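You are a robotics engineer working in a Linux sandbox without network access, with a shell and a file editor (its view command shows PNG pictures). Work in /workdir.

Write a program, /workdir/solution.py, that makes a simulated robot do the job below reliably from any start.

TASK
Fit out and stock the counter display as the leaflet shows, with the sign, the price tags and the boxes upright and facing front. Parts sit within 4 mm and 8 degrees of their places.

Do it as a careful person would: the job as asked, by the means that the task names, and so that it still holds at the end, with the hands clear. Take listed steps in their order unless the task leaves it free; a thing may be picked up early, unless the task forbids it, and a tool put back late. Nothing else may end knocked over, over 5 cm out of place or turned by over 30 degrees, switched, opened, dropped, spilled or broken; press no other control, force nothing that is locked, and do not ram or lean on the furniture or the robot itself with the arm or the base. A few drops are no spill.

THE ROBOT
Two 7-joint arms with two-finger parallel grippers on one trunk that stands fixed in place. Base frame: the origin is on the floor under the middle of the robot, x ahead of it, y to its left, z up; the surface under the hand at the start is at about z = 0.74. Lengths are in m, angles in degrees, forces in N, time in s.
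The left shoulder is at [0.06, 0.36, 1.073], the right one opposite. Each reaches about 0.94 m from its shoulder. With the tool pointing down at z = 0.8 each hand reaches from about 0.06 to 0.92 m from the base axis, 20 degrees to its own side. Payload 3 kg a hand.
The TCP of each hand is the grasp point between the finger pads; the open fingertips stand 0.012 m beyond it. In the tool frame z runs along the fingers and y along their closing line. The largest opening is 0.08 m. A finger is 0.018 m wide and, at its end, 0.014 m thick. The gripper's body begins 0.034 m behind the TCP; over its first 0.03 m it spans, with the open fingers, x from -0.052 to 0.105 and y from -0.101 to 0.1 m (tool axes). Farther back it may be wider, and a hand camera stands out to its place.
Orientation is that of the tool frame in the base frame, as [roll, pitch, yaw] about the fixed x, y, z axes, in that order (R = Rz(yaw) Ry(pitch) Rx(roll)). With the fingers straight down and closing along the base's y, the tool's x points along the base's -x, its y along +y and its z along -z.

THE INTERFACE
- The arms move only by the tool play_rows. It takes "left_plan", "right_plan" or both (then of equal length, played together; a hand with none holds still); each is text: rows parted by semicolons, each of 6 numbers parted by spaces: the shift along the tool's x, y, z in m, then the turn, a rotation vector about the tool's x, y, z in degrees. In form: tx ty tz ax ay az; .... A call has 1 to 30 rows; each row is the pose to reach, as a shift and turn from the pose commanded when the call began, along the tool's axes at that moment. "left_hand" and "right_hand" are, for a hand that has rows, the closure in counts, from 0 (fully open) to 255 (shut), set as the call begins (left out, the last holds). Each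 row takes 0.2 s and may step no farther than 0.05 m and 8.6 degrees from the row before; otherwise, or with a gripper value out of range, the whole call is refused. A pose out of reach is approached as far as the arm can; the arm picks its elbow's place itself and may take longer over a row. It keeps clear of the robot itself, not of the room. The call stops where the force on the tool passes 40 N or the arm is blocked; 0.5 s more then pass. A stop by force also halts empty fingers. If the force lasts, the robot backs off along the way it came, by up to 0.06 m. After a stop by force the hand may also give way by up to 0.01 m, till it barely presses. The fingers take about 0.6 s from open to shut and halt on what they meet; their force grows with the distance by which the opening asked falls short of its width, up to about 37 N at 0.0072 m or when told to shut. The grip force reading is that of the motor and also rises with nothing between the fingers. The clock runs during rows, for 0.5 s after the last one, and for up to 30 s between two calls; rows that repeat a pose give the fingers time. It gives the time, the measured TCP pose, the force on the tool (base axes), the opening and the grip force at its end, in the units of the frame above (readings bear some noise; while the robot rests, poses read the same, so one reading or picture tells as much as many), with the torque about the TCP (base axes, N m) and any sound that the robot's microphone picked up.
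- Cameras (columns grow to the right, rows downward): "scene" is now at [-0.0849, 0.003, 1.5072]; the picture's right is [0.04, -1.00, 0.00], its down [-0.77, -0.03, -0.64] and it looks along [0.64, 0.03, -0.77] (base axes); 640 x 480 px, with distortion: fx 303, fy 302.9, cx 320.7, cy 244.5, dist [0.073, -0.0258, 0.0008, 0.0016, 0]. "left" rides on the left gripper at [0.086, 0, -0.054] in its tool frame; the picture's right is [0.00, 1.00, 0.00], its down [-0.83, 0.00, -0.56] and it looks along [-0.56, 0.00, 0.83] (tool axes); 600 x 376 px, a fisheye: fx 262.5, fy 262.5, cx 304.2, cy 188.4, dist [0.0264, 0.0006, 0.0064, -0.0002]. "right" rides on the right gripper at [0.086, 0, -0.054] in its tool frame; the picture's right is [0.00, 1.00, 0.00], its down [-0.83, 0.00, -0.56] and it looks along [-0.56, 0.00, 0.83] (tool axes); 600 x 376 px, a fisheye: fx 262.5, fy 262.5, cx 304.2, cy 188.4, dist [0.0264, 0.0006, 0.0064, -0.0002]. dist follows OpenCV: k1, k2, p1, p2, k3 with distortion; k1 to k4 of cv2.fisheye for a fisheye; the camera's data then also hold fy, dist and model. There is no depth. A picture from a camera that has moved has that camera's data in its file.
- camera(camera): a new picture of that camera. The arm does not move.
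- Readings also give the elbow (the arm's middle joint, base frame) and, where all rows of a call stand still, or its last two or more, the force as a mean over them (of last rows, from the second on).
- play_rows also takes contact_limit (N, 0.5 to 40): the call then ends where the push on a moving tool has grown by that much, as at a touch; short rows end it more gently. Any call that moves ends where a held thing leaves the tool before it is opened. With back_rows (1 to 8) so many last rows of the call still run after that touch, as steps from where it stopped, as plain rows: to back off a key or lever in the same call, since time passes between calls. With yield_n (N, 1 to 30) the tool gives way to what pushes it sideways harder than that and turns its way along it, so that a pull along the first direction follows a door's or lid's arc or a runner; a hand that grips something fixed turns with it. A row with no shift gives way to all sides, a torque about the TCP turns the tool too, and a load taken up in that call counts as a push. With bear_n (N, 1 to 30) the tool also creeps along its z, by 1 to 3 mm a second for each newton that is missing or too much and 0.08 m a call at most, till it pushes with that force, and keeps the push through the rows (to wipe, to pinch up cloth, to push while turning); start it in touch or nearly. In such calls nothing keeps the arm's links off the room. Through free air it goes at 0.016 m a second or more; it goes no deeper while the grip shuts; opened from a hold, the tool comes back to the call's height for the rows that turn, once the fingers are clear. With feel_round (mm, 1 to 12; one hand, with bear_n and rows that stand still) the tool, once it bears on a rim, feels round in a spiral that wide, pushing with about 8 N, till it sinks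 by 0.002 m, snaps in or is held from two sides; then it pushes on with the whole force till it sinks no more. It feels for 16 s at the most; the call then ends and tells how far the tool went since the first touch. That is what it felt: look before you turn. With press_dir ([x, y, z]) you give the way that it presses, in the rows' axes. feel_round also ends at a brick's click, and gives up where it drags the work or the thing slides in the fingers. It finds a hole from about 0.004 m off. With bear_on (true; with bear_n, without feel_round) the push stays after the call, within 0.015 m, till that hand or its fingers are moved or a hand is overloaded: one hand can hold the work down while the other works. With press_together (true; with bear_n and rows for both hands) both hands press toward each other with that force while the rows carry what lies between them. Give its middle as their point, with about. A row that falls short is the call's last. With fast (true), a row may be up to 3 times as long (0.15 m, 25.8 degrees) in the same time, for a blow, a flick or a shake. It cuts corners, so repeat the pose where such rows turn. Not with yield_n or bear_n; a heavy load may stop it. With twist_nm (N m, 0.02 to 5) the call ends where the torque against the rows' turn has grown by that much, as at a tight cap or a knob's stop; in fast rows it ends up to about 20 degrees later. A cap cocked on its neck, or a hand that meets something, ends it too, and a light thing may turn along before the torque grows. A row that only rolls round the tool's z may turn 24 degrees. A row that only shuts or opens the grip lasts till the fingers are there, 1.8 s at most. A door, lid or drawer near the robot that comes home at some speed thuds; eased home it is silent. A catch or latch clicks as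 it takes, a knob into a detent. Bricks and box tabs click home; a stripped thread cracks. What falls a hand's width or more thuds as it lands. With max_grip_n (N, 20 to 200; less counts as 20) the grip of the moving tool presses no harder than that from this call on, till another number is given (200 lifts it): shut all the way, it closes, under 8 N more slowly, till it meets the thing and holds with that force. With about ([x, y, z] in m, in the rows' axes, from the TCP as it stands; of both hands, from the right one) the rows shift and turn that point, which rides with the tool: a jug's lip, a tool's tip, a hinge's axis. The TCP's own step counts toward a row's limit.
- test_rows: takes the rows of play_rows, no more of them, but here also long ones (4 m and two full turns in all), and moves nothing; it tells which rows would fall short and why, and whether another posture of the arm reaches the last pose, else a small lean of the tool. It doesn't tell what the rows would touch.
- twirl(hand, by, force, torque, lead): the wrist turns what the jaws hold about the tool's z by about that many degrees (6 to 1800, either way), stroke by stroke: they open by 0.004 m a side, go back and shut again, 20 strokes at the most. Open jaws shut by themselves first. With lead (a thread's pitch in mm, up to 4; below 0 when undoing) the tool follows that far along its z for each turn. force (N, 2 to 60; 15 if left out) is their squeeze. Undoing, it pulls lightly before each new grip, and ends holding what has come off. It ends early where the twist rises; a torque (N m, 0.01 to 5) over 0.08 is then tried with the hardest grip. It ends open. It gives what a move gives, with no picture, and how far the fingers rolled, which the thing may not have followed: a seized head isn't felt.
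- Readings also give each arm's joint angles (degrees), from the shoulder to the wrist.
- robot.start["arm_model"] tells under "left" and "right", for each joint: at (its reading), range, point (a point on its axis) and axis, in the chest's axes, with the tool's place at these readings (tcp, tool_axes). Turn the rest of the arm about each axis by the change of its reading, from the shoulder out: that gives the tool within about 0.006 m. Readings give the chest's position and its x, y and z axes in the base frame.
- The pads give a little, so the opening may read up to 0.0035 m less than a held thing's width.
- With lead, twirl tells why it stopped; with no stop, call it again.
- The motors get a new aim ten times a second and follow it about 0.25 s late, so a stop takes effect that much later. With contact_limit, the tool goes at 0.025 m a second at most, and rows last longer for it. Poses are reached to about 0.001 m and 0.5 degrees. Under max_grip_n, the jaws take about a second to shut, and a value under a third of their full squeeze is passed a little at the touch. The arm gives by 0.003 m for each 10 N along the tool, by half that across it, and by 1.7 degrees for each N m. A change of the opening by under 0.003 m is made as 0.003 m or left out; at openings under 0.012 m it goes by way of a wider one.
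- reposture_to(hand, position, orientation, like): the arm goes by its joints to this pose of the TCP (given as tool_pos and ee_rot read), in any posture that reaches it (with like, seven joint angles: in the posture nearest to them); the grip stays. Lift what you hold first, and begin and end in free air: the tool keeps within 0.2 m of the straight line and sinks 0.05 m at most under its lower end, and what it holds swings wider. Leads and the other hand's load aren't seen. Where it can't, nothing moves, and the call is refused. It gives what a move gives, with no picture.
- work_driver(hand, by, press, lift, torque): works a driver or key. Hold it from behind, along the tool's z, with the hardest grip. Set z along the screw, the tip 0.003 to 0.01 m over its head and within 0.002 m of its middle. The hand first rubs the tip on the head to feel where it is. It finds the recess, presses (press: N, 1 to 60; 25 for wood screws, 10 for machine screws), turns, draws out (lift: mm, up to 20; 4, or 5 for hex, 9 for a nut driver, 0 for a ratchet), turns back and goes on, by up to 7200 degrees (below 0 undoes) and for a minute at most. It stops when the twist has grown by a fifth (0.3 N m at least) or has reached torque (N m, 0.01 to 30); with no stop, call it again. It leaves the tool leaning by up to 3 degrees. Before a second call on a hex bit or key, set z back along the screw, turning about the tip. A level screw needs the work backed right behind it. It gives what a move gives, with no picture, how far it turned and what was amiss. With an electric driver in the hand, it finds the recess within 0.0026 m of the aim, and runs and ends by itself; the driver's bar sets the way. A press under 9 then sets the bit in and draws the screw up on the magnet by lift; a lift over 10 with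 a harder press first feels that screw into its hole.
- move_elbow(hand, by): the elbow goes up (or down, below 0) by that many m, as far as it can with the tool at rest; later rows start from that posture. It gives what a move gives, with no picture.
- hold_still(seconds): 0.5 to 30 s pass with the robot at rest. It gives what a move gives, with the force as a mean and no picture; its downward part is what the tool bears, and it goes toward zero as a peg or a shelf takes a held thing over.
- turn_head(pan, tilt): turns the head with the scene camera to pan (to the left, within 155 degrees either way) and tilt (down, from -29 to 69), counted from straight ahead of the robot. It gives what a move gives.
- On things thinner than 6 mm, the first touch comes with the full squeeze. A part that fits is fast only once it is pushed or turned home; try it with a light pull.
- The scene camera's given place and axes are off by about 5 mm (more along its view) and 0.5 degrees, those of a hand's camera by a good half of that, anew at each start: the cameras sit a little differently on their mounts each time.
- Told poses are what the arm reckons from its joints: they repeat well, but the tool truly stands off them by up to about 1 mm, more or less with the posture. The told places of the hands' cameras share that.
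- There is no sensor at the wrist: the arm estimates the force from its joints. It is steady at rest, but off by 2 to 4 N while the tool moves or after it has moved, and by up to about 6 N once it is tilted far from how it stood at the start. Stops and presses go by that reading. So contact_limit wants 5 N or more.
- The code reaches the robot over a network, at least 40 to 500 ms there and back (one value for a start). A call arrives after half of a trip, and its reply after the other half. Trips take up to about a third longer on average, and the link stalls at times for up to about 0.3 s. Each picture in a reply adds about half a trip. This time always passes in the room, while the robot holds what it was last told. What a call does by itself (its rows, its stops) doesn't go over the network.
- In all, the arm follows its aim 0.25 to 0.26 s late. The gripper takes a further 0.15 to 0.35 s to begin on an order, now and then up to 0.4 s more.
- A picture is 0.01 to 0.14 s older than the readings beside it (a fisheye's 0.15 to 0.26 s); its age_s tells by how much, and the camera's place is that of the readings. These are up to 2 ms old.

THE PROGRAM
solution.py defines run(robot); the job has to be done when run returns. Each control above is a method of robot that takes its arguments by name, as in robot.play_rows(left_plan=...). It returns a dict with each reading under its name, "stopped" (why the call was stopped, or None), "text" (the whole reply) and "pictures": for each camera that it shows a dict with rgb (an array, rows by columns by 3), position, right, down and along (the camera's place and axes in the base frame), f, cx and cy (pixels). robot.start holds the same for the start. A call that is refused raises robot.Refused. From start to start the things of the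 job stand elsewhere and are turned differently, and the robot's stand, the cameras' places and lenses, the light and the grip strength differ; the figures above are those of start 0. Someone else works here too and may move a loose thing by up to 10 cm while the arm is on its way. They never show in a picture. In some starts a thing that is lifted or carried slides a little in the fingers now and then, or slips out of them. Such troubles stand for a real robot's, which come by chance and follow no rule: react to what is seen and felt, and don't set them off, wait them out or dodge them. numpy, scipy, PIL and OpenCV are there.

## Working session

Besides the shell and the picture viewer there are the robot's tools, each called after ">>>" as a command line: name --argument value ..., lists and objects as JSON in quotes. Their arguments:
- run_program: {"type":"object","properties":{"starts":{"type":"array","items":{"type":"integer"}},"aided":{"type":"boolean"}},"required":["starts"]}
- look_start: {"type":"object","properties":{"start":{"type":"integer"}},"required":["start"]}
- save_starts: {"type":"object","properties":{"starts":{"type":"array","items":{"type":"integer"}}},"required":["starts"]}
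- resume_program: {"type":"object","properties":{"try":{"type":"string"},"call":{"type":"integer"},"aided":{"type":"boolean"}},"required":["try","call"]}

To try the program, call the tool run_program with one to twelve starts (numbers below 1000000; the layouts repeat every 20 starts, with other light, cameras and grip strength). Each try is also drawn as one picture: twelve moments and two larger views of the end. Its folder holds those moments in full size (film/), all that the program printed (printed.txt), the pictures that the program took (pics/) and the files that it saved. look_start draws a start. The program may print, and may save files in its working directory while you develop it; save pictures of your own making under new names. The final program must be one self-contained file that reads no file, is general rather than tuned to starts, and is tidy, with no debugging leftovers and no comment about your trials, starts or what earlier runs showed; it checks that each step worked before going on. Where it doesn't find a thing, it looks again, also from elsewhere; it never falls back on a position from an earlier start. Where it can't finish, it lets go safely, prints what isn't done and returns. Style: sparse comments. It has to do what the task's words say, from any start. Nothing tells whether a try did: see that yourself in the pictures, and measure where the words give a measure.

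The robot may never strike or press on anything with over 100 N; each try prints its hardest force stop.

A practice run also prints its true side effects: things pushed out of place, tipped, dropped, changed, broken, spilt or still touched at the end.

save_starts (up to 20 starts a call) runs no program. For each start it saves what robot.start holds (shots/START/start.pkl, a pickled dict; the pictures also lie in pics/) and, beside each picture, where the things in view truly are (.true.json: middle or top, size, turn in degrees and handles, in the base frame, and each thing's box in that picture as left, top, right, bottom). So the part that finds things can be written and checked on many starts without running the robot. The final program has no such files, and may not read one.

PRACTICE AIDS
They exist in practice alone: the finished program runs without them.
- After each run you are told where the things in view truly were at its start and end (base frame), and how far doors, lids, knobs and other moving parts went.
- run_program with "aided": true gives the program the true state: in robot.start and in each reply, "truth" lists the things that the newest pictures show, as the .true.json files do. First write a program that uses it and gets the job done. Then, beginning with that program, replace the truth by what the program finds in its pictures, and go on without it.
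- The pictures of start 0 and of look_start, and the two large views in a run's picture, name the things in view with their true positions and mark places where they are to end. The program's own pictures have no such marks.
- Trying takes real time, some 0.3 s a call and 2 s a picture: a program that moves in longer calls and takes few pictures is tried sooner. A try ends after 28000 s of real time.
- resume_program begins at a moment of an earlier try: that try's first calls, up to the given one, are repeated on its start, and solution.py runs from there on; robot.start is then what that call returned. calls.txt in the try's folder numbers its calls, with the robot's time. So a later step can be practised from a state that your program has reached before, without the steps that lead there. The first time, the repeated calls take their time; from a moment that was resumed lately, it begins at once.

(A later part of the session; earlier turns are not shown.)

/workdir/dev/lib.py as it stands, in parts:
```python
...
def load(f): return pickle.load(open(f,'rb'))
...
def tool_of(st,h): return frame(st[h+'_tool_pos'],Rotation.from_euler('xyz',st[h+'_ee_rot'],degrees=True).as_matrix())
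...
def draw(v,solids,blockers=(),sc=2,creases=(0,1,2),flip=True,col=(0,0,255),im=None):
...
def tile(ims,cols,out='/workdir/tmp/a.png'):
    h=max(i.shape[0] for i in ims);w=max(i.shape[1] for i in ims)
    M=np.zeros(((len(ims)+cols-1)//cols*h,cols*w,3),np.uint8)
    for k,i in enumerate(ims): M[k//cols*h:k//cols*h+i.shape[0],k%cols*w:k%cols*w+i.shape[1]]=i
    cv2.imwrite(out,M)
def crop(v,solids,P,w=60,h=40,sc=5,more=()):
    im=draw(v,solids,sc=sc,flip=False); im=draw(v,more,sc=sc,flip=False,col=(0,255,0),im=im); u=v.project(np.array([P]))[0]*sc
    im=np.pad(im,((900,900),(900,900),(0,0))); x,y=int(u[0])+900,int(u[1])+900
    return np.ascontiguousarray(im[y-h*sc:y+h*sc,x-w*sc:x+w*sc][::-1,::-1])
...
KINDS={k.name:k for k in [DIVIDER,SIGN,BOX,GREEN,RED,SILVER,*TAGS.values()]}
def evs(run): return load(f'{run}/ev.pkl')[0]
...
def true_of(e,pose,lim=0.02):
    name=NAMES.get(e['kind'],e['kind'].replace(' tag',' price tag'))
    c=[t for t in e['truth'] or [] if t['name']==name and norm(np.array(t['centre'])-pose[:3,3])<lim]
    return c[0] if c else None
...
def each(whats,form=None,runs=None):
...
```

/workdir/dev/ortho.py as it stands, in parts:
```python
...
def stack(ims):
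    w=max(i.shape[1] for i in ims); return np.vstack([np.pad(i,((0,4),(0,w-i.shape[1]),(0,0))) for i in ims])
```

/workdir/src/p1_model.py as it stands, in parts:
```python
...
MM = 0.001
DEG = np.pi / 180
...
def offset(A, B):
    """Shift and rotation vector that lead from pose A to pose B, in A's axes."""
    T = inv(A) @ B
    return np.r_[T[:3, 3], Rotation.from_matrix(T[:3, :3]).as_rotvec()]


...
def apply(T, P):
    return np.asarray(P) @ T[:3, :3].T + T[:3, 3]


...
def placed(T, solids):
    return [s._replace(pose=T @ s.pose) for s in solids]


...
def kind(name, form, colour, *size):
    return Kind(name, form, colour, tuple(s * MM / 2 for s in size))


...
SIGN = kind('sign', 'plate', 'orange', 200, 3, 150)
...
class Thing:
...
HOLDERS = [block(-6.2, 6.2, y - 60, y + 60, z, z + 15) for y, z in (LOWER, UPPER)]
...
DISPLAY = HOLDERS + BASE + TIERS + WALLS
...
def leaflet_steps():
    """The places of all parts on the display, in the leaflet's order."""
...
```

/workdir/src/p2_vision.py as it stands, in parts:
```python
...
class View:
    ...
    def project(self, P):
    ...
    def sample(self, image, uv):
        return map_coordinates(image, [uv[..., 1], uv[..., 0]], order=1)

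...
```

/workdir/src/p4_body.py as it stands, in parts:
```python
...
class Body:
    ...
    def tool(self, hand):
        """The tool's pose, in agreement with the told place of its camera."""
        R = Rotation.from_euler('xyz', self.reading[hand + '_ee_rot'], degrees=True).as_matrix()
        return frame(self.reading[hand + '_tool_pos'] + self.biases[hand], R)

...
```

```bash
cd /workdir; cat > tmp/t17.py <<'EOF'
exec(open('/workdir/dev/lib.py').read())
# final lengthwise / first-aim errors of plates against the true display
import collections
rows=collections.defaultdict(list)
for run in sorted(sum([glob.glob('runs/'+a) for a in sys.argv[1:]],[])):
    E=evs(run); g0=None
    for i,e in enumerate(E):
        if e['what']=='grasp': place=e['place']; first=True
        if e['what']=='gripped': g0=e['grip']; tr=true_of(e,e['pose']); e0=apply(inv(e['pose']),tr['centre'])[0]/MM if tr else np.nan
        if e['what']=='watch': g1=e['grip']
        if e['what']=='sight': sg=offset(e['display'],e['fit'][0])
        if e['what']=='post' and KINDS[e['kind']].form=='plate' and first:
            first=False
            tr=true_of(e,e['pose']); td=[t for t in e['truth'] if t['name']=='counter display']
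            if not tr or not td: continue
            D=e['display'].copy(); D[:2,3]=td[0]['centre'][:2]
            seat=D@[p for p in leaflet_steps() if p.name==place][0].pose
            err=apply(inv(seat),tr['centre'])/MM; d=offset(inv(g0),inv(g1))/MM; cam=np.sign(g0[0,0])
            rows[run[5:8],'sign' if place=='sign' else 'div' if 'div' in place else 'tag'].append((err[0]*cam,d[0]*cam,e0*cam,(g0[2,3]-KINDS[e['kind']].half[2])/MM))
for k,v in sorted(rows.items()):
    v=np.array(v); print(k,len(v),'err %.1f±%.1f max %.1f | d %.1f±%.1f | pick err %.1f±%.1f | err+d %.1f±%.1f  depth %.0f'%(v[:,0].mean(),v[:,0].std(),abs(v[:,0]).max(),v[:,1].mean(),v[:,1].std(),np.nanmean(v[:,2]),np.nanstd(v[:,2]),(v[:,0]+v[:,1]).mean(),(v[:,0]+v[:,1]).std(),v[:,3].mean()))
    if k[1]=='sign': print(v[:,:3].T)
EOF
python3 tmp/t17.py '012_*' '014_*' '015_*'; grep -A12 '^sign' runs/015_start70/log.txt | head -14 | cut -c1-140;  grep -A12 '^sign' runs/015_start73/log.txt | head -12 | cut -c1-140; grep -A12 '^green tag' runs/015_start65/log.txt | head -12 | cut -c1-140
```

```text
('012', 'div') 12 err 0.1±0.5 max 0.9 | d -0.2±0.5 | pick err 0.6±0.7 | err+d -0.1±0.8  depth -12
('012', 'sign') 7 err -0.1±0.5 max 0.8 | d -0.3±0.4 | pick err 0.7±0.4 | err+d -0.3±0.9  depth -12
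[[-0.78  0.63  0.63 -0.59 -0.03 -0.07 -0.38]
 [-0.21  0.29  0.29 -0.57 -0.91  0.06 -0.69]
 [ 0.78  0.88  0.88  0.4   0.65  1.36  0.15]]
('012', 'tag') 23 err -0.1±0.5 max 1.2 | d -0.6±0.5 | pick err 0.3±0.6 | err+d -0.7±0.5  depth -12
('014', 'div') 8 err -0.2±0.4 max 1.0 | d -0.1±0.5 | pick err 1.2±0.6 | err+d -0.3±0.8  depth -14
('014', 'sign') 4 err -0.5±0.1 max 0.7 | d 0.1±0.1 | pick err 0.6±0.4 | err+d -0.4±0.2  depth -15
[[-0.55 -0.44 -0.36 -0.69]
 [ 0.17 -0.05  0.22  0.15]
 [ 0.86  1.01  0.75 -0.15]]
('014', 'tag') 16 err 0.1±0.6 max 1.1 | d -0.5±0.6 | pick err 0.6±0.7 | err+d -0.4±1.0  depth -15
('015', 'div') 24 err -0.1±0.6 max 1.2 | d -0.1±0.5 | pick err 0.7±1.0 | err+d -0.3±0.8  depth -15
('015', 'sign') 14 err 1.3±2.6 max 7.0 | d 0.1±0.8 | pick err 0.3±0.9 | err+d 1.4±2.9  depth -15
[[ 0.44  0.2  -0.6  -0.97 -0.66  0.02  2.92  2.92  0.37  0.79  7.02  7.02 -0.4  -1.12]
 [ 0.17 -0.38 -0.22 -0.33  0.51 -0.86  2.02  2.02 -0.23 -0.18 -0.32 -0.32  0.26 -0.43]
 [ 0.62  0.37  0.49  0.11  1.09 -1.48 -1.08 -1.08 -0.31  1.62  1.33  1.33  0.38  0.74]]
('015', 'tag') 41 err -0.1±0.7 max 1.8 | d -0.6±0.5 | pick err 0.4±0.9 | err+d -0.6±0.6  depth -15
sign: l c1.3 s-30 cam-1 ln3 rl0 rel[0 0] t=243
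  pre p25 #106 sup0.98 [0.2 -1.2 -0.1 -0.0 0.1 0.1] e1.00 true[1.1 -0.1 0.2] y0 t0
  near p26 #112 sup0.93 [-0.1 -0.1 -0.0 0.0 0.0 -0.0] e1.00 true[1.2 0.1 0.2] y0 t0
  gripped p27 #118 op2.6 F[-1.2 1.0 -2.5] true[1.0 0.5 0.2] y0 t0 d[0.0 0.0 0.0 0.0 0.0 -0.0]
  watch p28 #121 op2.6 F[0.2 -0.5 -2.2] true[1.0 -0.1 0.7] y-0 t0 d[0.5 -0.1 0.0 -0.0 -0.0 0.0]
  sight p28 #121 sup0.78/360 [0.1 0.4 0.0 -0.0]
  down p28 #126 short0.5 F[-0.4 0.6 -1.0]  q[18 47 9 60 -5 72 -66]
  watch p29 #127 op2.6 F[-0.4 0.6 -1.0] true[3.3 -0.3 0.3] y0 t0 d[-2.0 -0.1 -0.2 -0.0 0.1 0.0]
  sight p29 #127 sup0.89/404 [0.3 0.2 -0.1 -0.0]
  down p29 #131 short26.1 F[0.5 0.8 -2.0] stopped in row 9 (left hand):  q[18 48 10 61 -4 71 -67]
  down p29 #132 short23.0 F[-1.0 0.5 -3.3] stopped in row 8 (left hand):  q[17 48 10 61 -4 70 -68]
  post p30 #137 sup0.22 [-2.4 2.4 0.1 -0.0 -0.1 -1.7] e0.25 true[0.6 0.3 14.2] y1 t8
  again p31 #139 sup0.61 [-1.3 1.7 0.3 -0.0 -6.7 -0.0] e0.67 true[-0.5 1.0 14.0] y-0 t8
--
sign: l c1.1 s-24 cam-1 ln0 rl0 rel[0 0] t=266
  pre p30 #127 sup1.00 [-0.1 0.2 -0.1 0.0 0.1 -0.4] e1.00 true[-1.3 -0.6 0.1] y-0 t0
  near p31 #133 sup0.98 [0.2 -0.6 0.0 0.0 -0.0 -0.1] e1.00 true[-1.5 -0.0 0.1] y-0 t0
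  gripped p32 #139 op2.7 F[0.0 -0.1 -0.7] true[-1.3 -0.6 0.0] y-0 t0 d[0.0 0.0 -0.0 -0.0 0.0 0.0]
  watch p33 #142 op2.7 F[-0.2 -0.6 -0.7] true[-0.7 -0.7 0.5] y-0 t0 d[0.3 -0.1 0.0 0.0 -0.0 -0.0]
  sight p33 #142 sup0.74/338 [0.6 0.1 -0.0 -0.1]
  down p33 #147 short0.4 F[-0.5 0.1 -0.8]  q[18 41 7 70 -5 69 -62]
  watch p34 #148 op2.7 F[-0.5 0.1 -0.8] true[-1.1 -0.3 -0.5] y-0 t0 d[0.3 -0.1 0.0 0.0 -0.0 -0.0]
  sight p34 #148 sup0.85/385 [0.9 -0.1 -0.3 -0.1]
  down p34 #152 short27.0 F[-1.3 2.0 1.2] stopped in row 9 (left hand):  q[18 41 7 71 -5 68 -62]
  down p34 #153 short23.8 F[-1.4 2.3 1.6] stopped in row 7 (left hand):  q[17 41 8 72 -5 67 -62]
  post p35 #158 sup0.23 [-4.4 2.7 0.0 -0.0 -0.0 -0.3] e0.25 true[-3.2 -3.1 13.1] y0 t8
green tag: r c1.1 s1 cam+1 ln-0 rl0 rel[-0 0] t=326
   #166 reposture_to right [54.9, 19.3, 2.0, 119.6, -0.5, 40.9, -34.8]
  pre p37 #167 sup1.00 [0.1 -0.9 -0.1 0.0 -0.1 0.4] e1.00 true[-0.1 0.4 0.1] y-0 t0
  near p38 #173 sup1.00 [-0.0 0.0 -0.0 0.0 -0.0 -0.3] e1.00 true[-0.1 0.4 0.1] y0 t0
  gripped p39 #179 op2.4 F[0.0 -1.3 0.4] true[-0.3 0.3 0.1] y-0 t0 d[0.0 -0.0 0.0 -0.0 -0.0 -0.0]
   #181 STOP stopped in row 13 (right hand): the held thing left the tool; the commanded pose is now the measured one
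  note p39 #181 CARRY stopped in row 13 (right hand): the held thing left the tool; the commanded pose is now the measured one
   #182 hold_still right [37.9, 18.4, -7.9, 115.9, 3.0, 46.0, -60.5]
  note p40 #187 scan green tag [ 0.58 -0.06  0.78]
  note p41 #189 scan green tag [ 0.58 -0.06  0.78]
  note p42 #191 scan green tag [ 0.58 -0.06  0.78]
   #193 reposture_to right [-45.7, -35.0, 0.7, 140.3, 0.2, 74.7, -45.0]
```

```bash
cd /workdir; cat > tmp/t18.py <<'EOF'
exec(open('/workdir/dev/lib.py').read())
ims=[]
for a in sys.argv[1:]:
    run,pic=a.split(':'); pic=int(pic); run=glob.glob('runs/0*_start'+run)[-1]
    for e,v in each(('watch',),runs=[run]):
        if e['pic']==pic:
            s=[x for x in e['E'] if x['what']=='sight' and x['pic']==pic][0]
            t=Thing(KINDS[e['kind']],v.tool@inv(e['grip'])); a_,_,c=t.kind.half
            P=apply(t.pose,[a_*np.sign(e['grip'][0,0])*-1,0,-c])
            if (P-v.tool[:3,3])@v.tool[:3,0]<0: P=apply(t.pose,[a_*np.sign(e['grip'][0,0]),0,-c])
            ims.append(crop(v,[],P,w=25,h=25,sc=7)); ims.append(crop(v,[t.solid],P,w=25,h=25,sc=7,more=placed(s['fit'][0],HOLDERS)))
tile(ims,4)
EOF
python3 tmp/t18.py 70:28 70:29 73:34 69:29 66:47 72:47
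```

```text
(no output)
```

View /workdir/tmp/a.png

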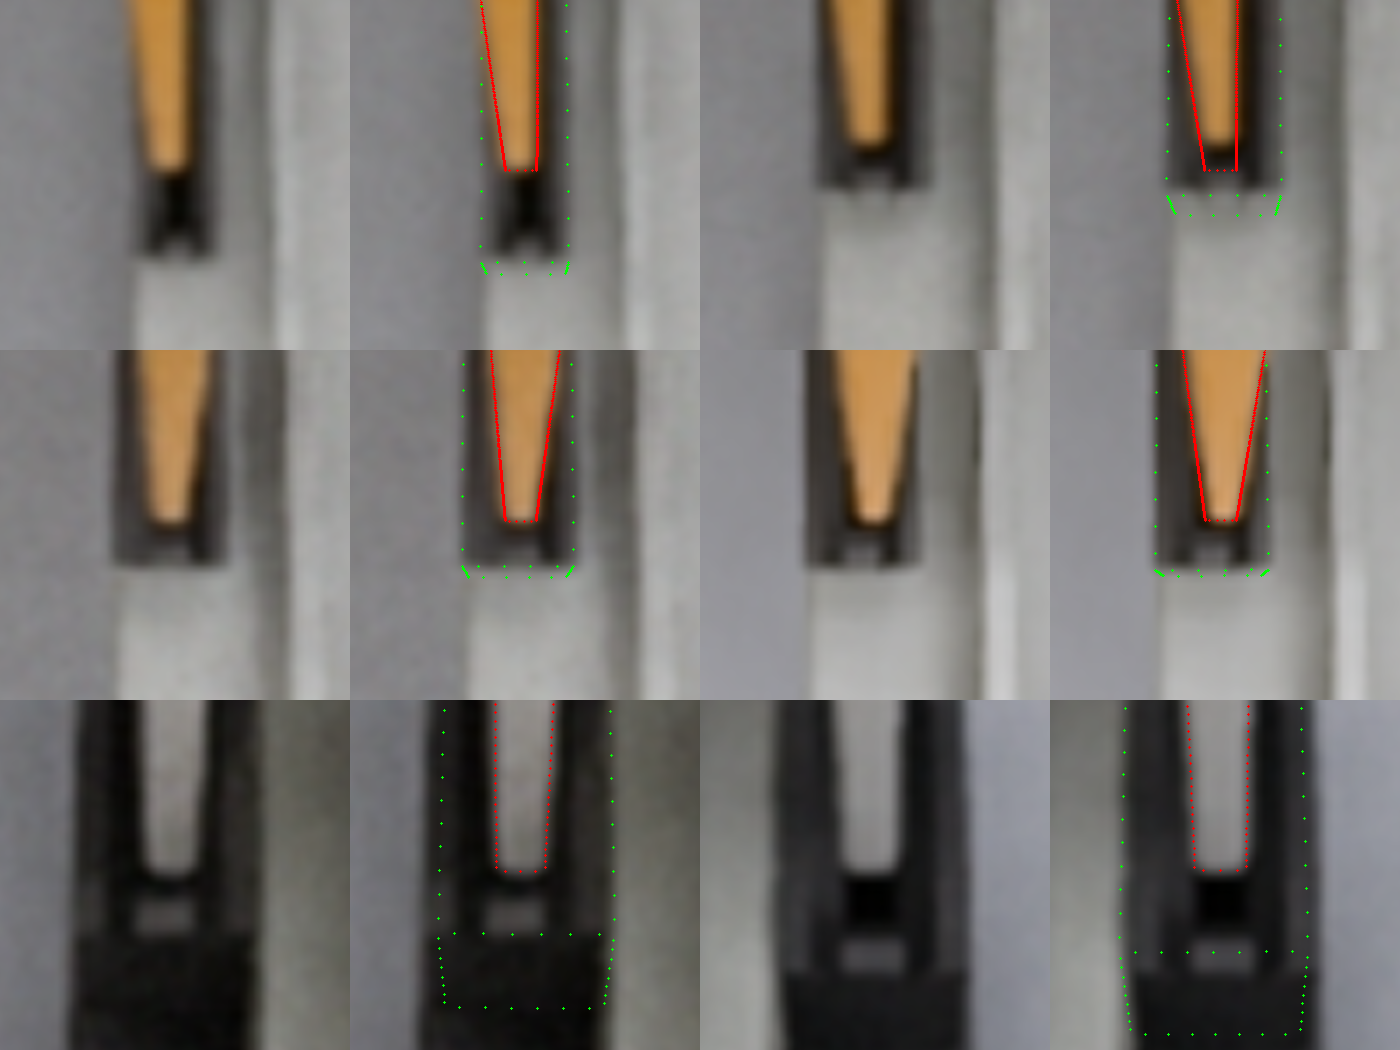

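```bash
cd /workdir; cat > tmp/t19.py <<'EOF'
exec(open('/workdir/dev/lib.py').read())
out=[]
for run in sorted(sum([glob.glob('runs/'+a) for a in sys.argv[1:]],[])):
    E,R=load(run+'/ev.pkl'); RD={r[0]:r for r in R}
    def tool(call,h):
        for c in range(call,0,-1):
            if c in RD and h+'_tool_pos' in RD[c][3]: return tool_of(RD[c][3],h)
    for i,e in enumerate(E):
        if e['what']=='grasp': place=e['place']; h=e['grasp'][1]
        if e['what']=='watch' and KINDS[e['kind']].form=='plate' and i+2<len(E) and E[i+2]['what']=='down' and E[i-1]['what']=='down':
            K=KINDS[e['kind']]; T0=tool(e['call'],h); P=T0@inv(e['grip']); tr=true_of(e,P); td=[t for t in e['truth'] if t['name']=='counter display']
            if not tr or not td: continue
            D=e['display'].copy(); D[:2,3]=td[0]['centre'][:2]
            seat=D@[p for p in leaflet_steps() if p.name==place][0].pose
            P[:3,3]=tr['centre']; G=inv(T0)@P; c=E[i+2]['call']; cam=np.sign(e['grip'][0,0])
            foot=lambda T:apply(inv(seat)@T@G,[[cam*K.half[0],0,-K.half[2]],[-cam*K.half[0],0,-K.half[2]]])/MM
            a,b=foot(tool(c-1,h)),foot(tool(c,h)); short=(b[:,2].mean()+K.half[2]/MM)
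            out.append((short,run[-2:],place[:9],h[0],a[:,0].mean()*cam,*a[:,1],b[:,0].mean()*cam,*b[:,1],tr['yaw']-td[0]['yaw']))
ok=np.array([o[4:] for o in out if o[0]<5]); print(len(ok),'ok: mean',ok.mean(0)[:6],'std',ok.std(0)[:6],'max',ok.max(0)[:6],'min',ok.min(0)[:6])
for o in out:
    if o[0]>=5: print('%4.1f %s %-9s %s hover x %4.1f y %4.1f %4.1f | stop x %4.1f y %4.1f %4.1f  yaw %s'%o)
print(tr)
EOF
python3 tmp/t19.py '014_*' '015_*'
```

```text
91 ok: mean [-0.06 -0.26 -0.25 -0.14 -0.3  -0.25] std [0.76 0.88 0.88 0.65 0.67 0.68] max [1.7  2.13 1.39 0.99 1.47 1.24] min [-1.7  -2.67 -2.58 -1.73 -1.69 -2.02]
13.5 60 white tag r hover x -1.1 y -0.1 -0.0 | stop x -1.8 y -0.6 -0.6  yaw 1.0
13.6 62 yellow ta l hover x  0.3 y -0.3  0.1 | stop x -0.1 y -0.8 -0.1  yaw 0.0
13.7 62 green tag l hover x -0.8 y -0.3 -0.2 | stop x -1.3 y -0.4 -0.2  yaw 0.0
14.5 62 white tag r hover x  3.2 y -0.3 -0.1 | stop x  1.6 y  1.3  0.8  yaw 0.0
15.0 62 white tag r hover x  3.6 y  2.3  3.0 | stop x  2.9 y  2.4  3.1  yaw -1.0
15.0 62 white tag r hover x  3.2 y -0.7 -0.7 | stop x  3.2 y -0.7 -0.5  yaw -1.0
14.6 63 green tag r hover x  0.3 y -0.0  0.6 | stop x  0.4 y -0.2  0.2  yaw 0.0
13.2 64 white tag l hover x  1.2 y  0.1  0.1 | stop x  1.4 y -0.1 -0.1  yaw 0.0
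13.2 64 red tag   r hover x -1.9 y -0.7  0.1 | stop x -2.8 y -1.0 -0.6  yaw 1.0
13.2 66 white tag r hover x -1.1 y  0.5  0.7 | stop x -1.1 y  0.4  0.4  yaw 1.0
15.6 66 white tag r hover x  0.1 y  2.1  2.3 | stop x  0.1 y  2.0  2.2  yaw 0.0
13.2 66 red tag   l hover x -1.0 y  1.0  0.5 | stop x -0.6 y  0.3  0.0  yaw 1.0
13.7 69 white tag l hover x  1.2 y -0.6 -0.4 | stop x  1.2 y -0.6 -0.4  yaw 0.0
24.4 70 sign      l hover x -3.0 y -1.4 -1.1 | stop x -0.4 y  0.1  0.4  yaw 1.0
14.7 71 yellow ta l hover x  0.2 y -0.9 -1.1 | stop x  0.1 y -0.5 -0.5  yaw 0.0
14.9 71 green tag r hover x -0.5 y  0.4  0.7 | stop x -1.3 y  0.0  0.3  yaw 0.0
13.5 71 white tag l hover x  0.6 y  1.0  0.7 | stop x  0.8 y -0.2 -0.1  yaw 0.0
14.4 72 white tag l hover x -1.2 y -0.9 -0.7 | stop x -1.1 y -0.5 -0.3  yaw 0.0
14.8 72 white tag l hover x -0.3 y  1.2  1.9 | stop x -0.5 y  1.9  1.9  yaw 1.0
13.6 72 red tag   l hover x  1.2 y  0.2  0.3 | stop x  0.6 y  0.0  0.2  yaw 0.0
24.2 73 sign      l hover x -1.8 y  1.6 -0.3 | stop x  0.2 y  1.1  1.3  yaw 0.0
{'name': 'red price tag', 'centre': [0.813, -0.049, 0.797], 'size': [0.072, 0.003, 0.058], 'yaw': -8.0, 'tilt': 0, 'foot_top_z': [0.768, 0.826]}
```

```bash
cd /workdir; cat > tmp/t20.py <<'EOF'
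exec(open('/workdir/dev/lib.py').read())
rows={}; data=[]
for run in sorted(glob.glob('runs/01[45]_*')):
    for e,v in each(('watch',),('plate',),[run]):
        E=e['E']; i=[k for k,x in enumerate(E) if x is e][0]
        if not(i+2<len(E) and E[i+2]['what']=='down' and E[i-1]['what']=='down'): continue
        place=[x for x in E[:i] if x['what']=='grasp'][-1]['place']; K=KINDS[e['kind']]; P=v.tool@inv(e['grip'])
        tr=true_of(e,P); td=[t for t in e['truth'] if t['name']=='counter display']
        if not tr or not td: continue
        pl=[p for p in leaflet_steps() if p.name==place][0].pose; seat=E[i+1]['fit'][0]@pl
        D=e['display'].copy(); D[:2,3]=td[0]['centre'][:2]
        s=np.sign(seat[:3,0]@v.tool[:3,0]); a,_,c=K.half; rim=(30.4 if K==SIGN else 15.8)*MM-c
        xs=a+np.arange(-14,12,0.1)*MM; Q=apply(seat,np.c_[s*xs,0*xs,0*xs+rim]); prof=np.stack([v.sample(v.rgb[...,k],v.project(Q)) for k in (2,1,0)],-1)
        e_=apply(inv(seat),v.eye); ang=np.arctan2(s*e_[0]-a,e_[2]-rim)/DEG
        rows.setdefault(place,[]).append((ang,prof))
        data.append(dict(run=run,pic=e['pic'],place=place,true=apply(inv(D@pl),tr['centre'])[:2]/MM,v=v,grip=e['grip'],grip0=[x for x in E[:i] if x['what'] in('gripped','watch')][-1]['grip'],display=e['display'],things=e['things'],index=e['index'],fit=E[i+1]['fit'][0],pl=pl,kind=e['kind']))
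ims=[]
for k,r in rows.items():
    r.sort(key=lambda x:x[0]); im=np.clip(np.array([p for _,p in r])**0.6*255,0,255).astype(np.uint8); im=cv2.resize(im,None,fx=1.5,fy=18,interpolation=cv2.INTER_NEAREST)
    for j,(ang,_) in enumerate(r): cv2.putText(im,'%d'%ang,(2,18*j+13),0,0.4,(255,0,255))
    for x in (0,5): im[::3,int((14+x)*15)]=(0,255,0)
    ims.append(im); print(k)
tile(ims,4)
for d in data: d['v'].colours={}; d['v'].hsv=None; d['v'].rgb=d['v'].rgb.astype(np.float16)
pickle.dump(data,open('tmp/low.pkl','wb'))
EOF
python3 tmp/t20.py
```

```text
upper divider
lower divider
sign
yellow tag
green tag
white tag
red tag
```

View /workdir/tmp/a.png

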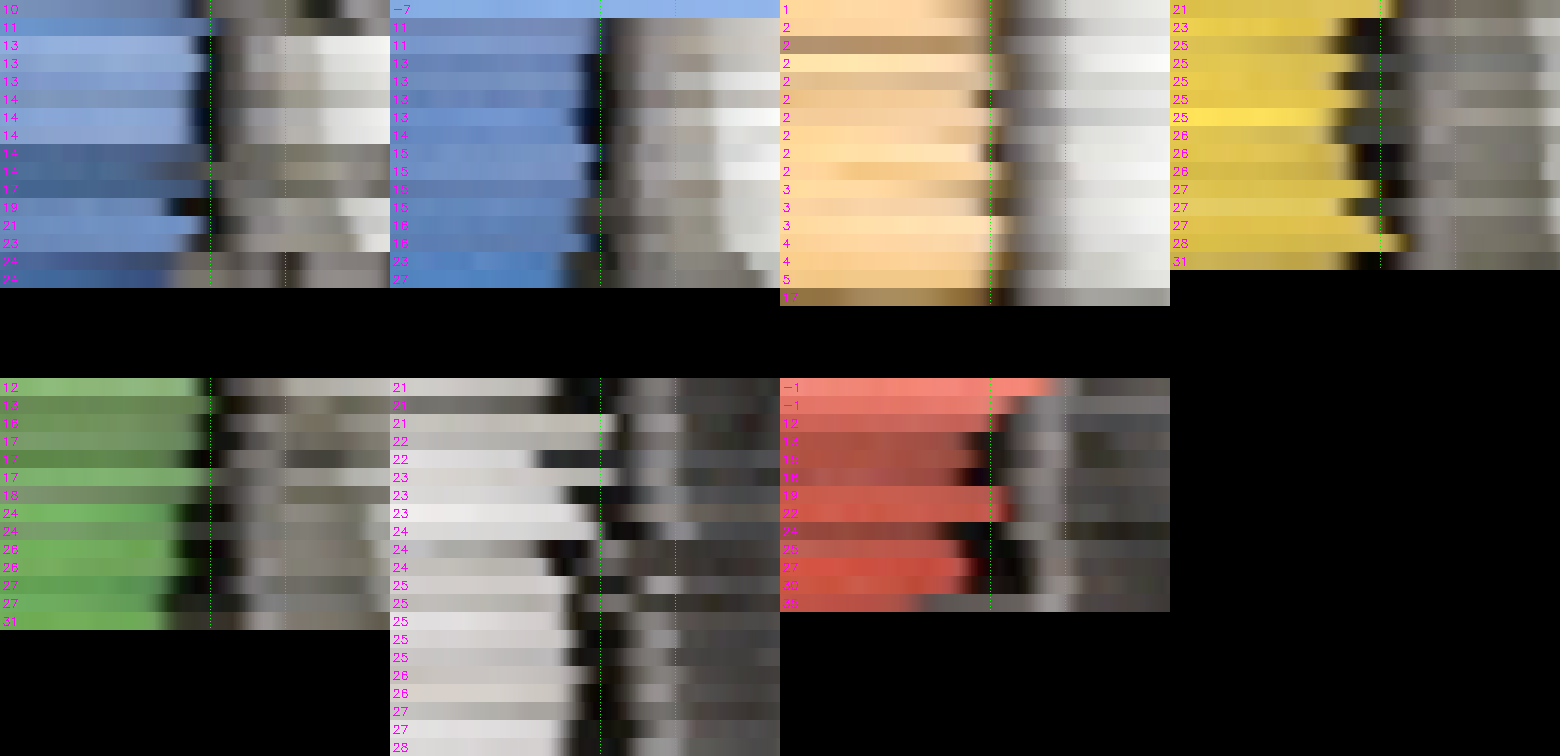

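```bash
cd /workdir; cat > tmp/t21.py <<'EOF'
exec(open('/workdir/dev/lib.py').read())
data=load('tmp/low.pkl'); ims=[]
for d in data:
    v=d['v']; v.rgb=v.rgb.astype(np.float32)
    if (d['run'][-2:],d['pic']) in (('62',53),('72',47)):
        print(offset(d['display'],d['fit'])[:3]/MM)
        ths=[Thing(KINDS[k],p).solid for i,(k,p) in enumerate(d['things']) if i!=d['index']]
        ims.append(draw(v,placed(d['fit'],DISPLAY),placed(d['fit'],DISPLAY)+ths,sc=2,creases=())[100:700,150:1050])
tile(ims,2)
EOF
python3 tmp/t21.py
```

```text
[ 2.11  0.67 -1.39]
[ 1.33  0.6  -0.03]
```

View /workdir/tmp/a.png

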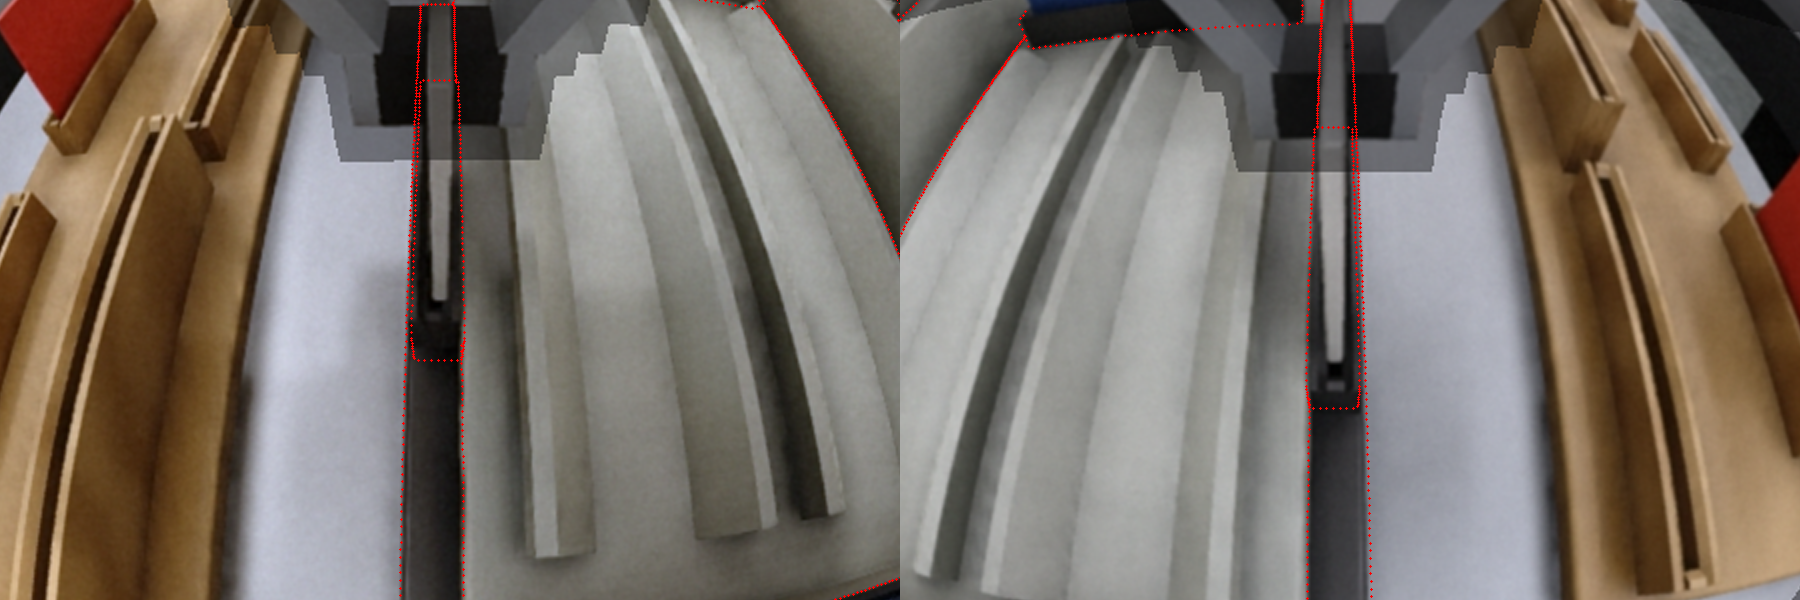

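```bash
cd /workdir && ls && wc -l src/* && cat src/p1_model.py
```

```text
build.sh
data
dev
pics
runs
shots
solution.py
src
src_v12
start0
tmp
  202 src/p1_model.py
  470 src/p2_vision.py
  224 src/p3_plan.py
  152 src/p4_body.py
  187 src/p5_room.py
  299 src/p6_job.py
 1534 total
"""Fits out and stocks the counter display as its leaflet shows."""
from collections import namedtuple
from contextlib import suppress
from itertools import chain, product

import cv2
import numpy as np
from numpy.linalg import inv, norm
from scipy.ndimage import gaussian_filter1d, map_coordinates
from scipy.spatial.transform import Rotation

MM = 0.001
DEG = np.pi / 180
TABLE = 0.74
OPEN = 0.08
HANDS = ('left', 'right')
RANDOM = np.random.default_rng(0)


# ---------------------------------------------------------------- geometry

def frame(p=(0, 0, 0), R=np.eye(3)):
    T = np.eye(4)
    T[:3, :3], T[:3, 3] = R, p
    return T


def shift(x=0, y=0, z=0):
    return frame((x, y, z))


def turn(axis, degrees):
    i = 'xyz'.index(axis)
    j, k = (i + 1) % 3, (i + 2) % 3
    T = np.eye(4)
    T[j, j] = T[k, k] = np.cos(degrees * DEG)
    T[k, j] = np.sin(degrees * DEG)
    T[j, k] = -T[k, j]
    return T


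def nudge(d):
    return frame(d[:3], Rotation.from_rotvec(d[3:6]).as_matrix())


def offset(A, B):
    """Shift and rotation vector that lead from pose A to pose B, in A's axes."""
    T = inv(A) @ B
    return np.r_[T[:3, 3], Rotation.from_matrix(T[:3, :3]).as_rotvec()]


def differ(A, B, mm, degrees):
    d = offset(A, B)
    return norm(d[:3]) > mm * MM or norm(d[3:]) > degrees * DEG


def blend(A, B, t):
    return A @ nudge(offset(A, B) * t)


def apply(T, P):
    return np.asarray(P) @ T[:3, :3].T + T[:3, 3]


def unit(v):
    return v / (norm(v, axis=-1, keepdims=True) + 1e-12)


def heading(T):
    return np.arctan2(T[1, 0], T[0, 0]) / DEG


def level(T):
    return shift(*T[:3, 3]) @ turn('z', heading(T))


DOWN = turn('y', 180)

# A box, or if round a cylinder along its x axis.
Solid = namedtuple('Solid', 'pose half round', defaults=[False])


def block(x0, x1, y0, y1, z0, z1):
    lo, hi = np.array([x0, y0, z0]) * MM, np.array([x1, y1, z1]) * MM
    return Solid(frame((lo + hi) / 2), abs(hi - lo) / 2)


def placed(T, solids):
    return [s._replace(pose=T @ s.pose) for s in solids]


# ---------------------------------------------------------------- the kit
# A thing's x runs along it, its z up, and its printed front faces -y.

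Kind = namedtuple('Kind', 'name form colour half')


def kind(name, form, colour, *size):
    return Kind(name, form, colour, tuple(s * MM / 2 for s in size))


DIVIDER = kind('divider', 'plate', 'blue', 110, 4, 68)
SIGN = kind('sign', 'plate', 'orange', 200, 3, 150)
TAGS = {c: kind(c + ' tag', 'plate', c, 72, 3, 58) for c in ('yellow', 'green', 'white', 'red')}
BOX = kind('box', 'box', 'yellow', 200, 45, 45)
GREEN, RED, SILVER = (kind(c + ' roll', 'roll', c, 200, 46, 46) for c in ('green', 'red', 'silver'))
BEVEL = 4 * MM


class Thing:
    def __init__(self, kind, pose):
        self.kind, self.pose = kind, pose

    @property
    def solid(self):
        return Solid(self.pose, np.array(self.kind.half), self.kind.form == 'roll')


# The display's x runs to the right, its y to the back and its z up from the table; in mm.
LOWER, UPPER = (-73.1, 24.8), (74.8, 85.4)
LOWER_TAGS, UPPER_TAGS, SIGN_SLOT = (-145.7, 9.8), (2.2, 70), (147.3, 85)
BAY = 112.5

HOLDERS = [block(-6.2, 6.2, y - 60, y + 60, z, z + 15) for y, z in (LOWER, UPPER)]
HOLDERS += [block(x - 41, x + 41, y - 5.7, y + 5.7, z, z + 15)
            for x in (-BAY, BAY) for y, z in (LOWER_TAGS, UPPER_TAGS)]
HOLDERS += [block(-105, 105, SIGN_SLOT[0] - 5.6, SIGN_SLOT[0] + 5.6, 85, 114.6)]
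BASE = [block(-222, 222, -153.5, 153.5, 0, 9.6)]
TIERS = [block(-222, 222, -140, -4, 10, LOWER[1]), block(-222, 222, -4, 153, 10, 70),
         block(-222, 222, 8.1, 153, 70, UPPER[1])]
WALLS = [block(s * 218.5, s * 222, y - 64, y + 64, z, z + 30) for s in (-1, 1) for y, z in (LOWER, UPPER)]
DISPLAY = HOLDERS + BASE + TIERS + WALLS

LEAFLET = Solid(turn('x', -27.5) @ shift(z=0.15), np.array([0.21, 0.005, 0.15]))

Place = namedtuple('Place', 'name kind pose rests_on')


def seat_pose(kind, x, y, foot):
    return shift(x * MM, y * MM, (foot - 0.8) * MM + kind.half[2])


def leaflet_steps():
    """The places of all parts on the display, in the leaflet's order."""
    steps = []

    def add(name, kind, x, y, foot, yaw=0, rests_on=()):
        steps.append(Place(name, kind, seat_pose(kind, x, y, foot) @ turn('z', yaw), rests_on))

    def pair(name, kind, x, tier, spread):
        add(name + ', back', kind, x, tier[0] + spread, tier[1])
        add(name + ', front', kind, x, tier[0] - spread, tier[1])

    def top_roll(kind, x, tier):
        add(kind.name + ', top', kind, x, tier[0], tier[1] + 34,
            rests_on=(kind.name + ', back', kind.name + ', front'))

    add('upper divider', DIVIDER, 0, *UPPER, yaw=90)
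    add('lower divider', DIVIDER, 0, *LOWER, yaw=90)
    add('sign', SIGN, 0, *SIGN_SLOT)
    for colour, x, row in (('yellow', -BAY, UPPER_TAGS), ('green', BAY, UPPER_TAGS),
                           ('white', -BAY, LOWER_TAGS), ('red', BAY, LOWER_TAGS)):
        add(colour + ' tag', TAGS[colour], x, *row)
    pair('box', BOX, -BAY, UPPER, 30.5)
    for side, y in (('back', 30.5), ('front', -30.5)):
        add('box, top ' + side, BOX, -BAY, UPPER[0] + y, UPPER[1] + 45, rests_on=('box, ' + side,))
    pair(GREEN.name, GREEN, BAY, UPPER, 31)
    top_roll(GREEN, BAY, UPPER)
    pair(RED.name, RED, BAY, LOWER, 31)
    pair(SILVER.name, SILVER, -BAY, LOWER, 31)
    top_roll(RED, BAY, LOWER)
    top_roll(SILVER, -BAY, LOWER)
    return steps


# ---------------------------------------------------------------- the hand

CAMERA = frame((0.086, 0, -0.054), np.array([[0, 1, 0], [-0.8264, 0, -0.563], [-0.563, 0, 0.8264]]).T)
PALM = [block(-20, 20, -101, 101, -66, -34), block(-31, 31, -103, 103, -110, -66)]
WRIST = [block(20, 113, -16, 16, -110, -45), block(-53, -20, -16, 16, -85, -45),
         block(-26, 26, -103, 103, -155, -110), block(-26, 26, -46, 46, -260, -110),
         block(-38, 38, -37, 37, -260, -110), block(-46, 46, -26, 26, -260, -110)]


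def other(hand):
    return HANDS[1 - HANDS.index(hand)]


def fingers(opening):
    y = opening / MM / 2
    return [block(-w, w, s * y, s * (y + thick), z0, z1) for s in (-1, 1)
            for w, thick, z0, z1 in ((9, 14.5, -7, 12), (9, 17.5, -12, -7), (10, 21, -18, -12), (11, 26, -34, -18))]


def pads(opening):
    y = opening / MM / 2
    return [block(-8.4, 8.6, s * (y - 0.2), s * (y + 8.9), -4.8, 11) for s in (-1, 1)]


def hand_solids(opening):
    return fingers(opening) + PALM + WRIST
```

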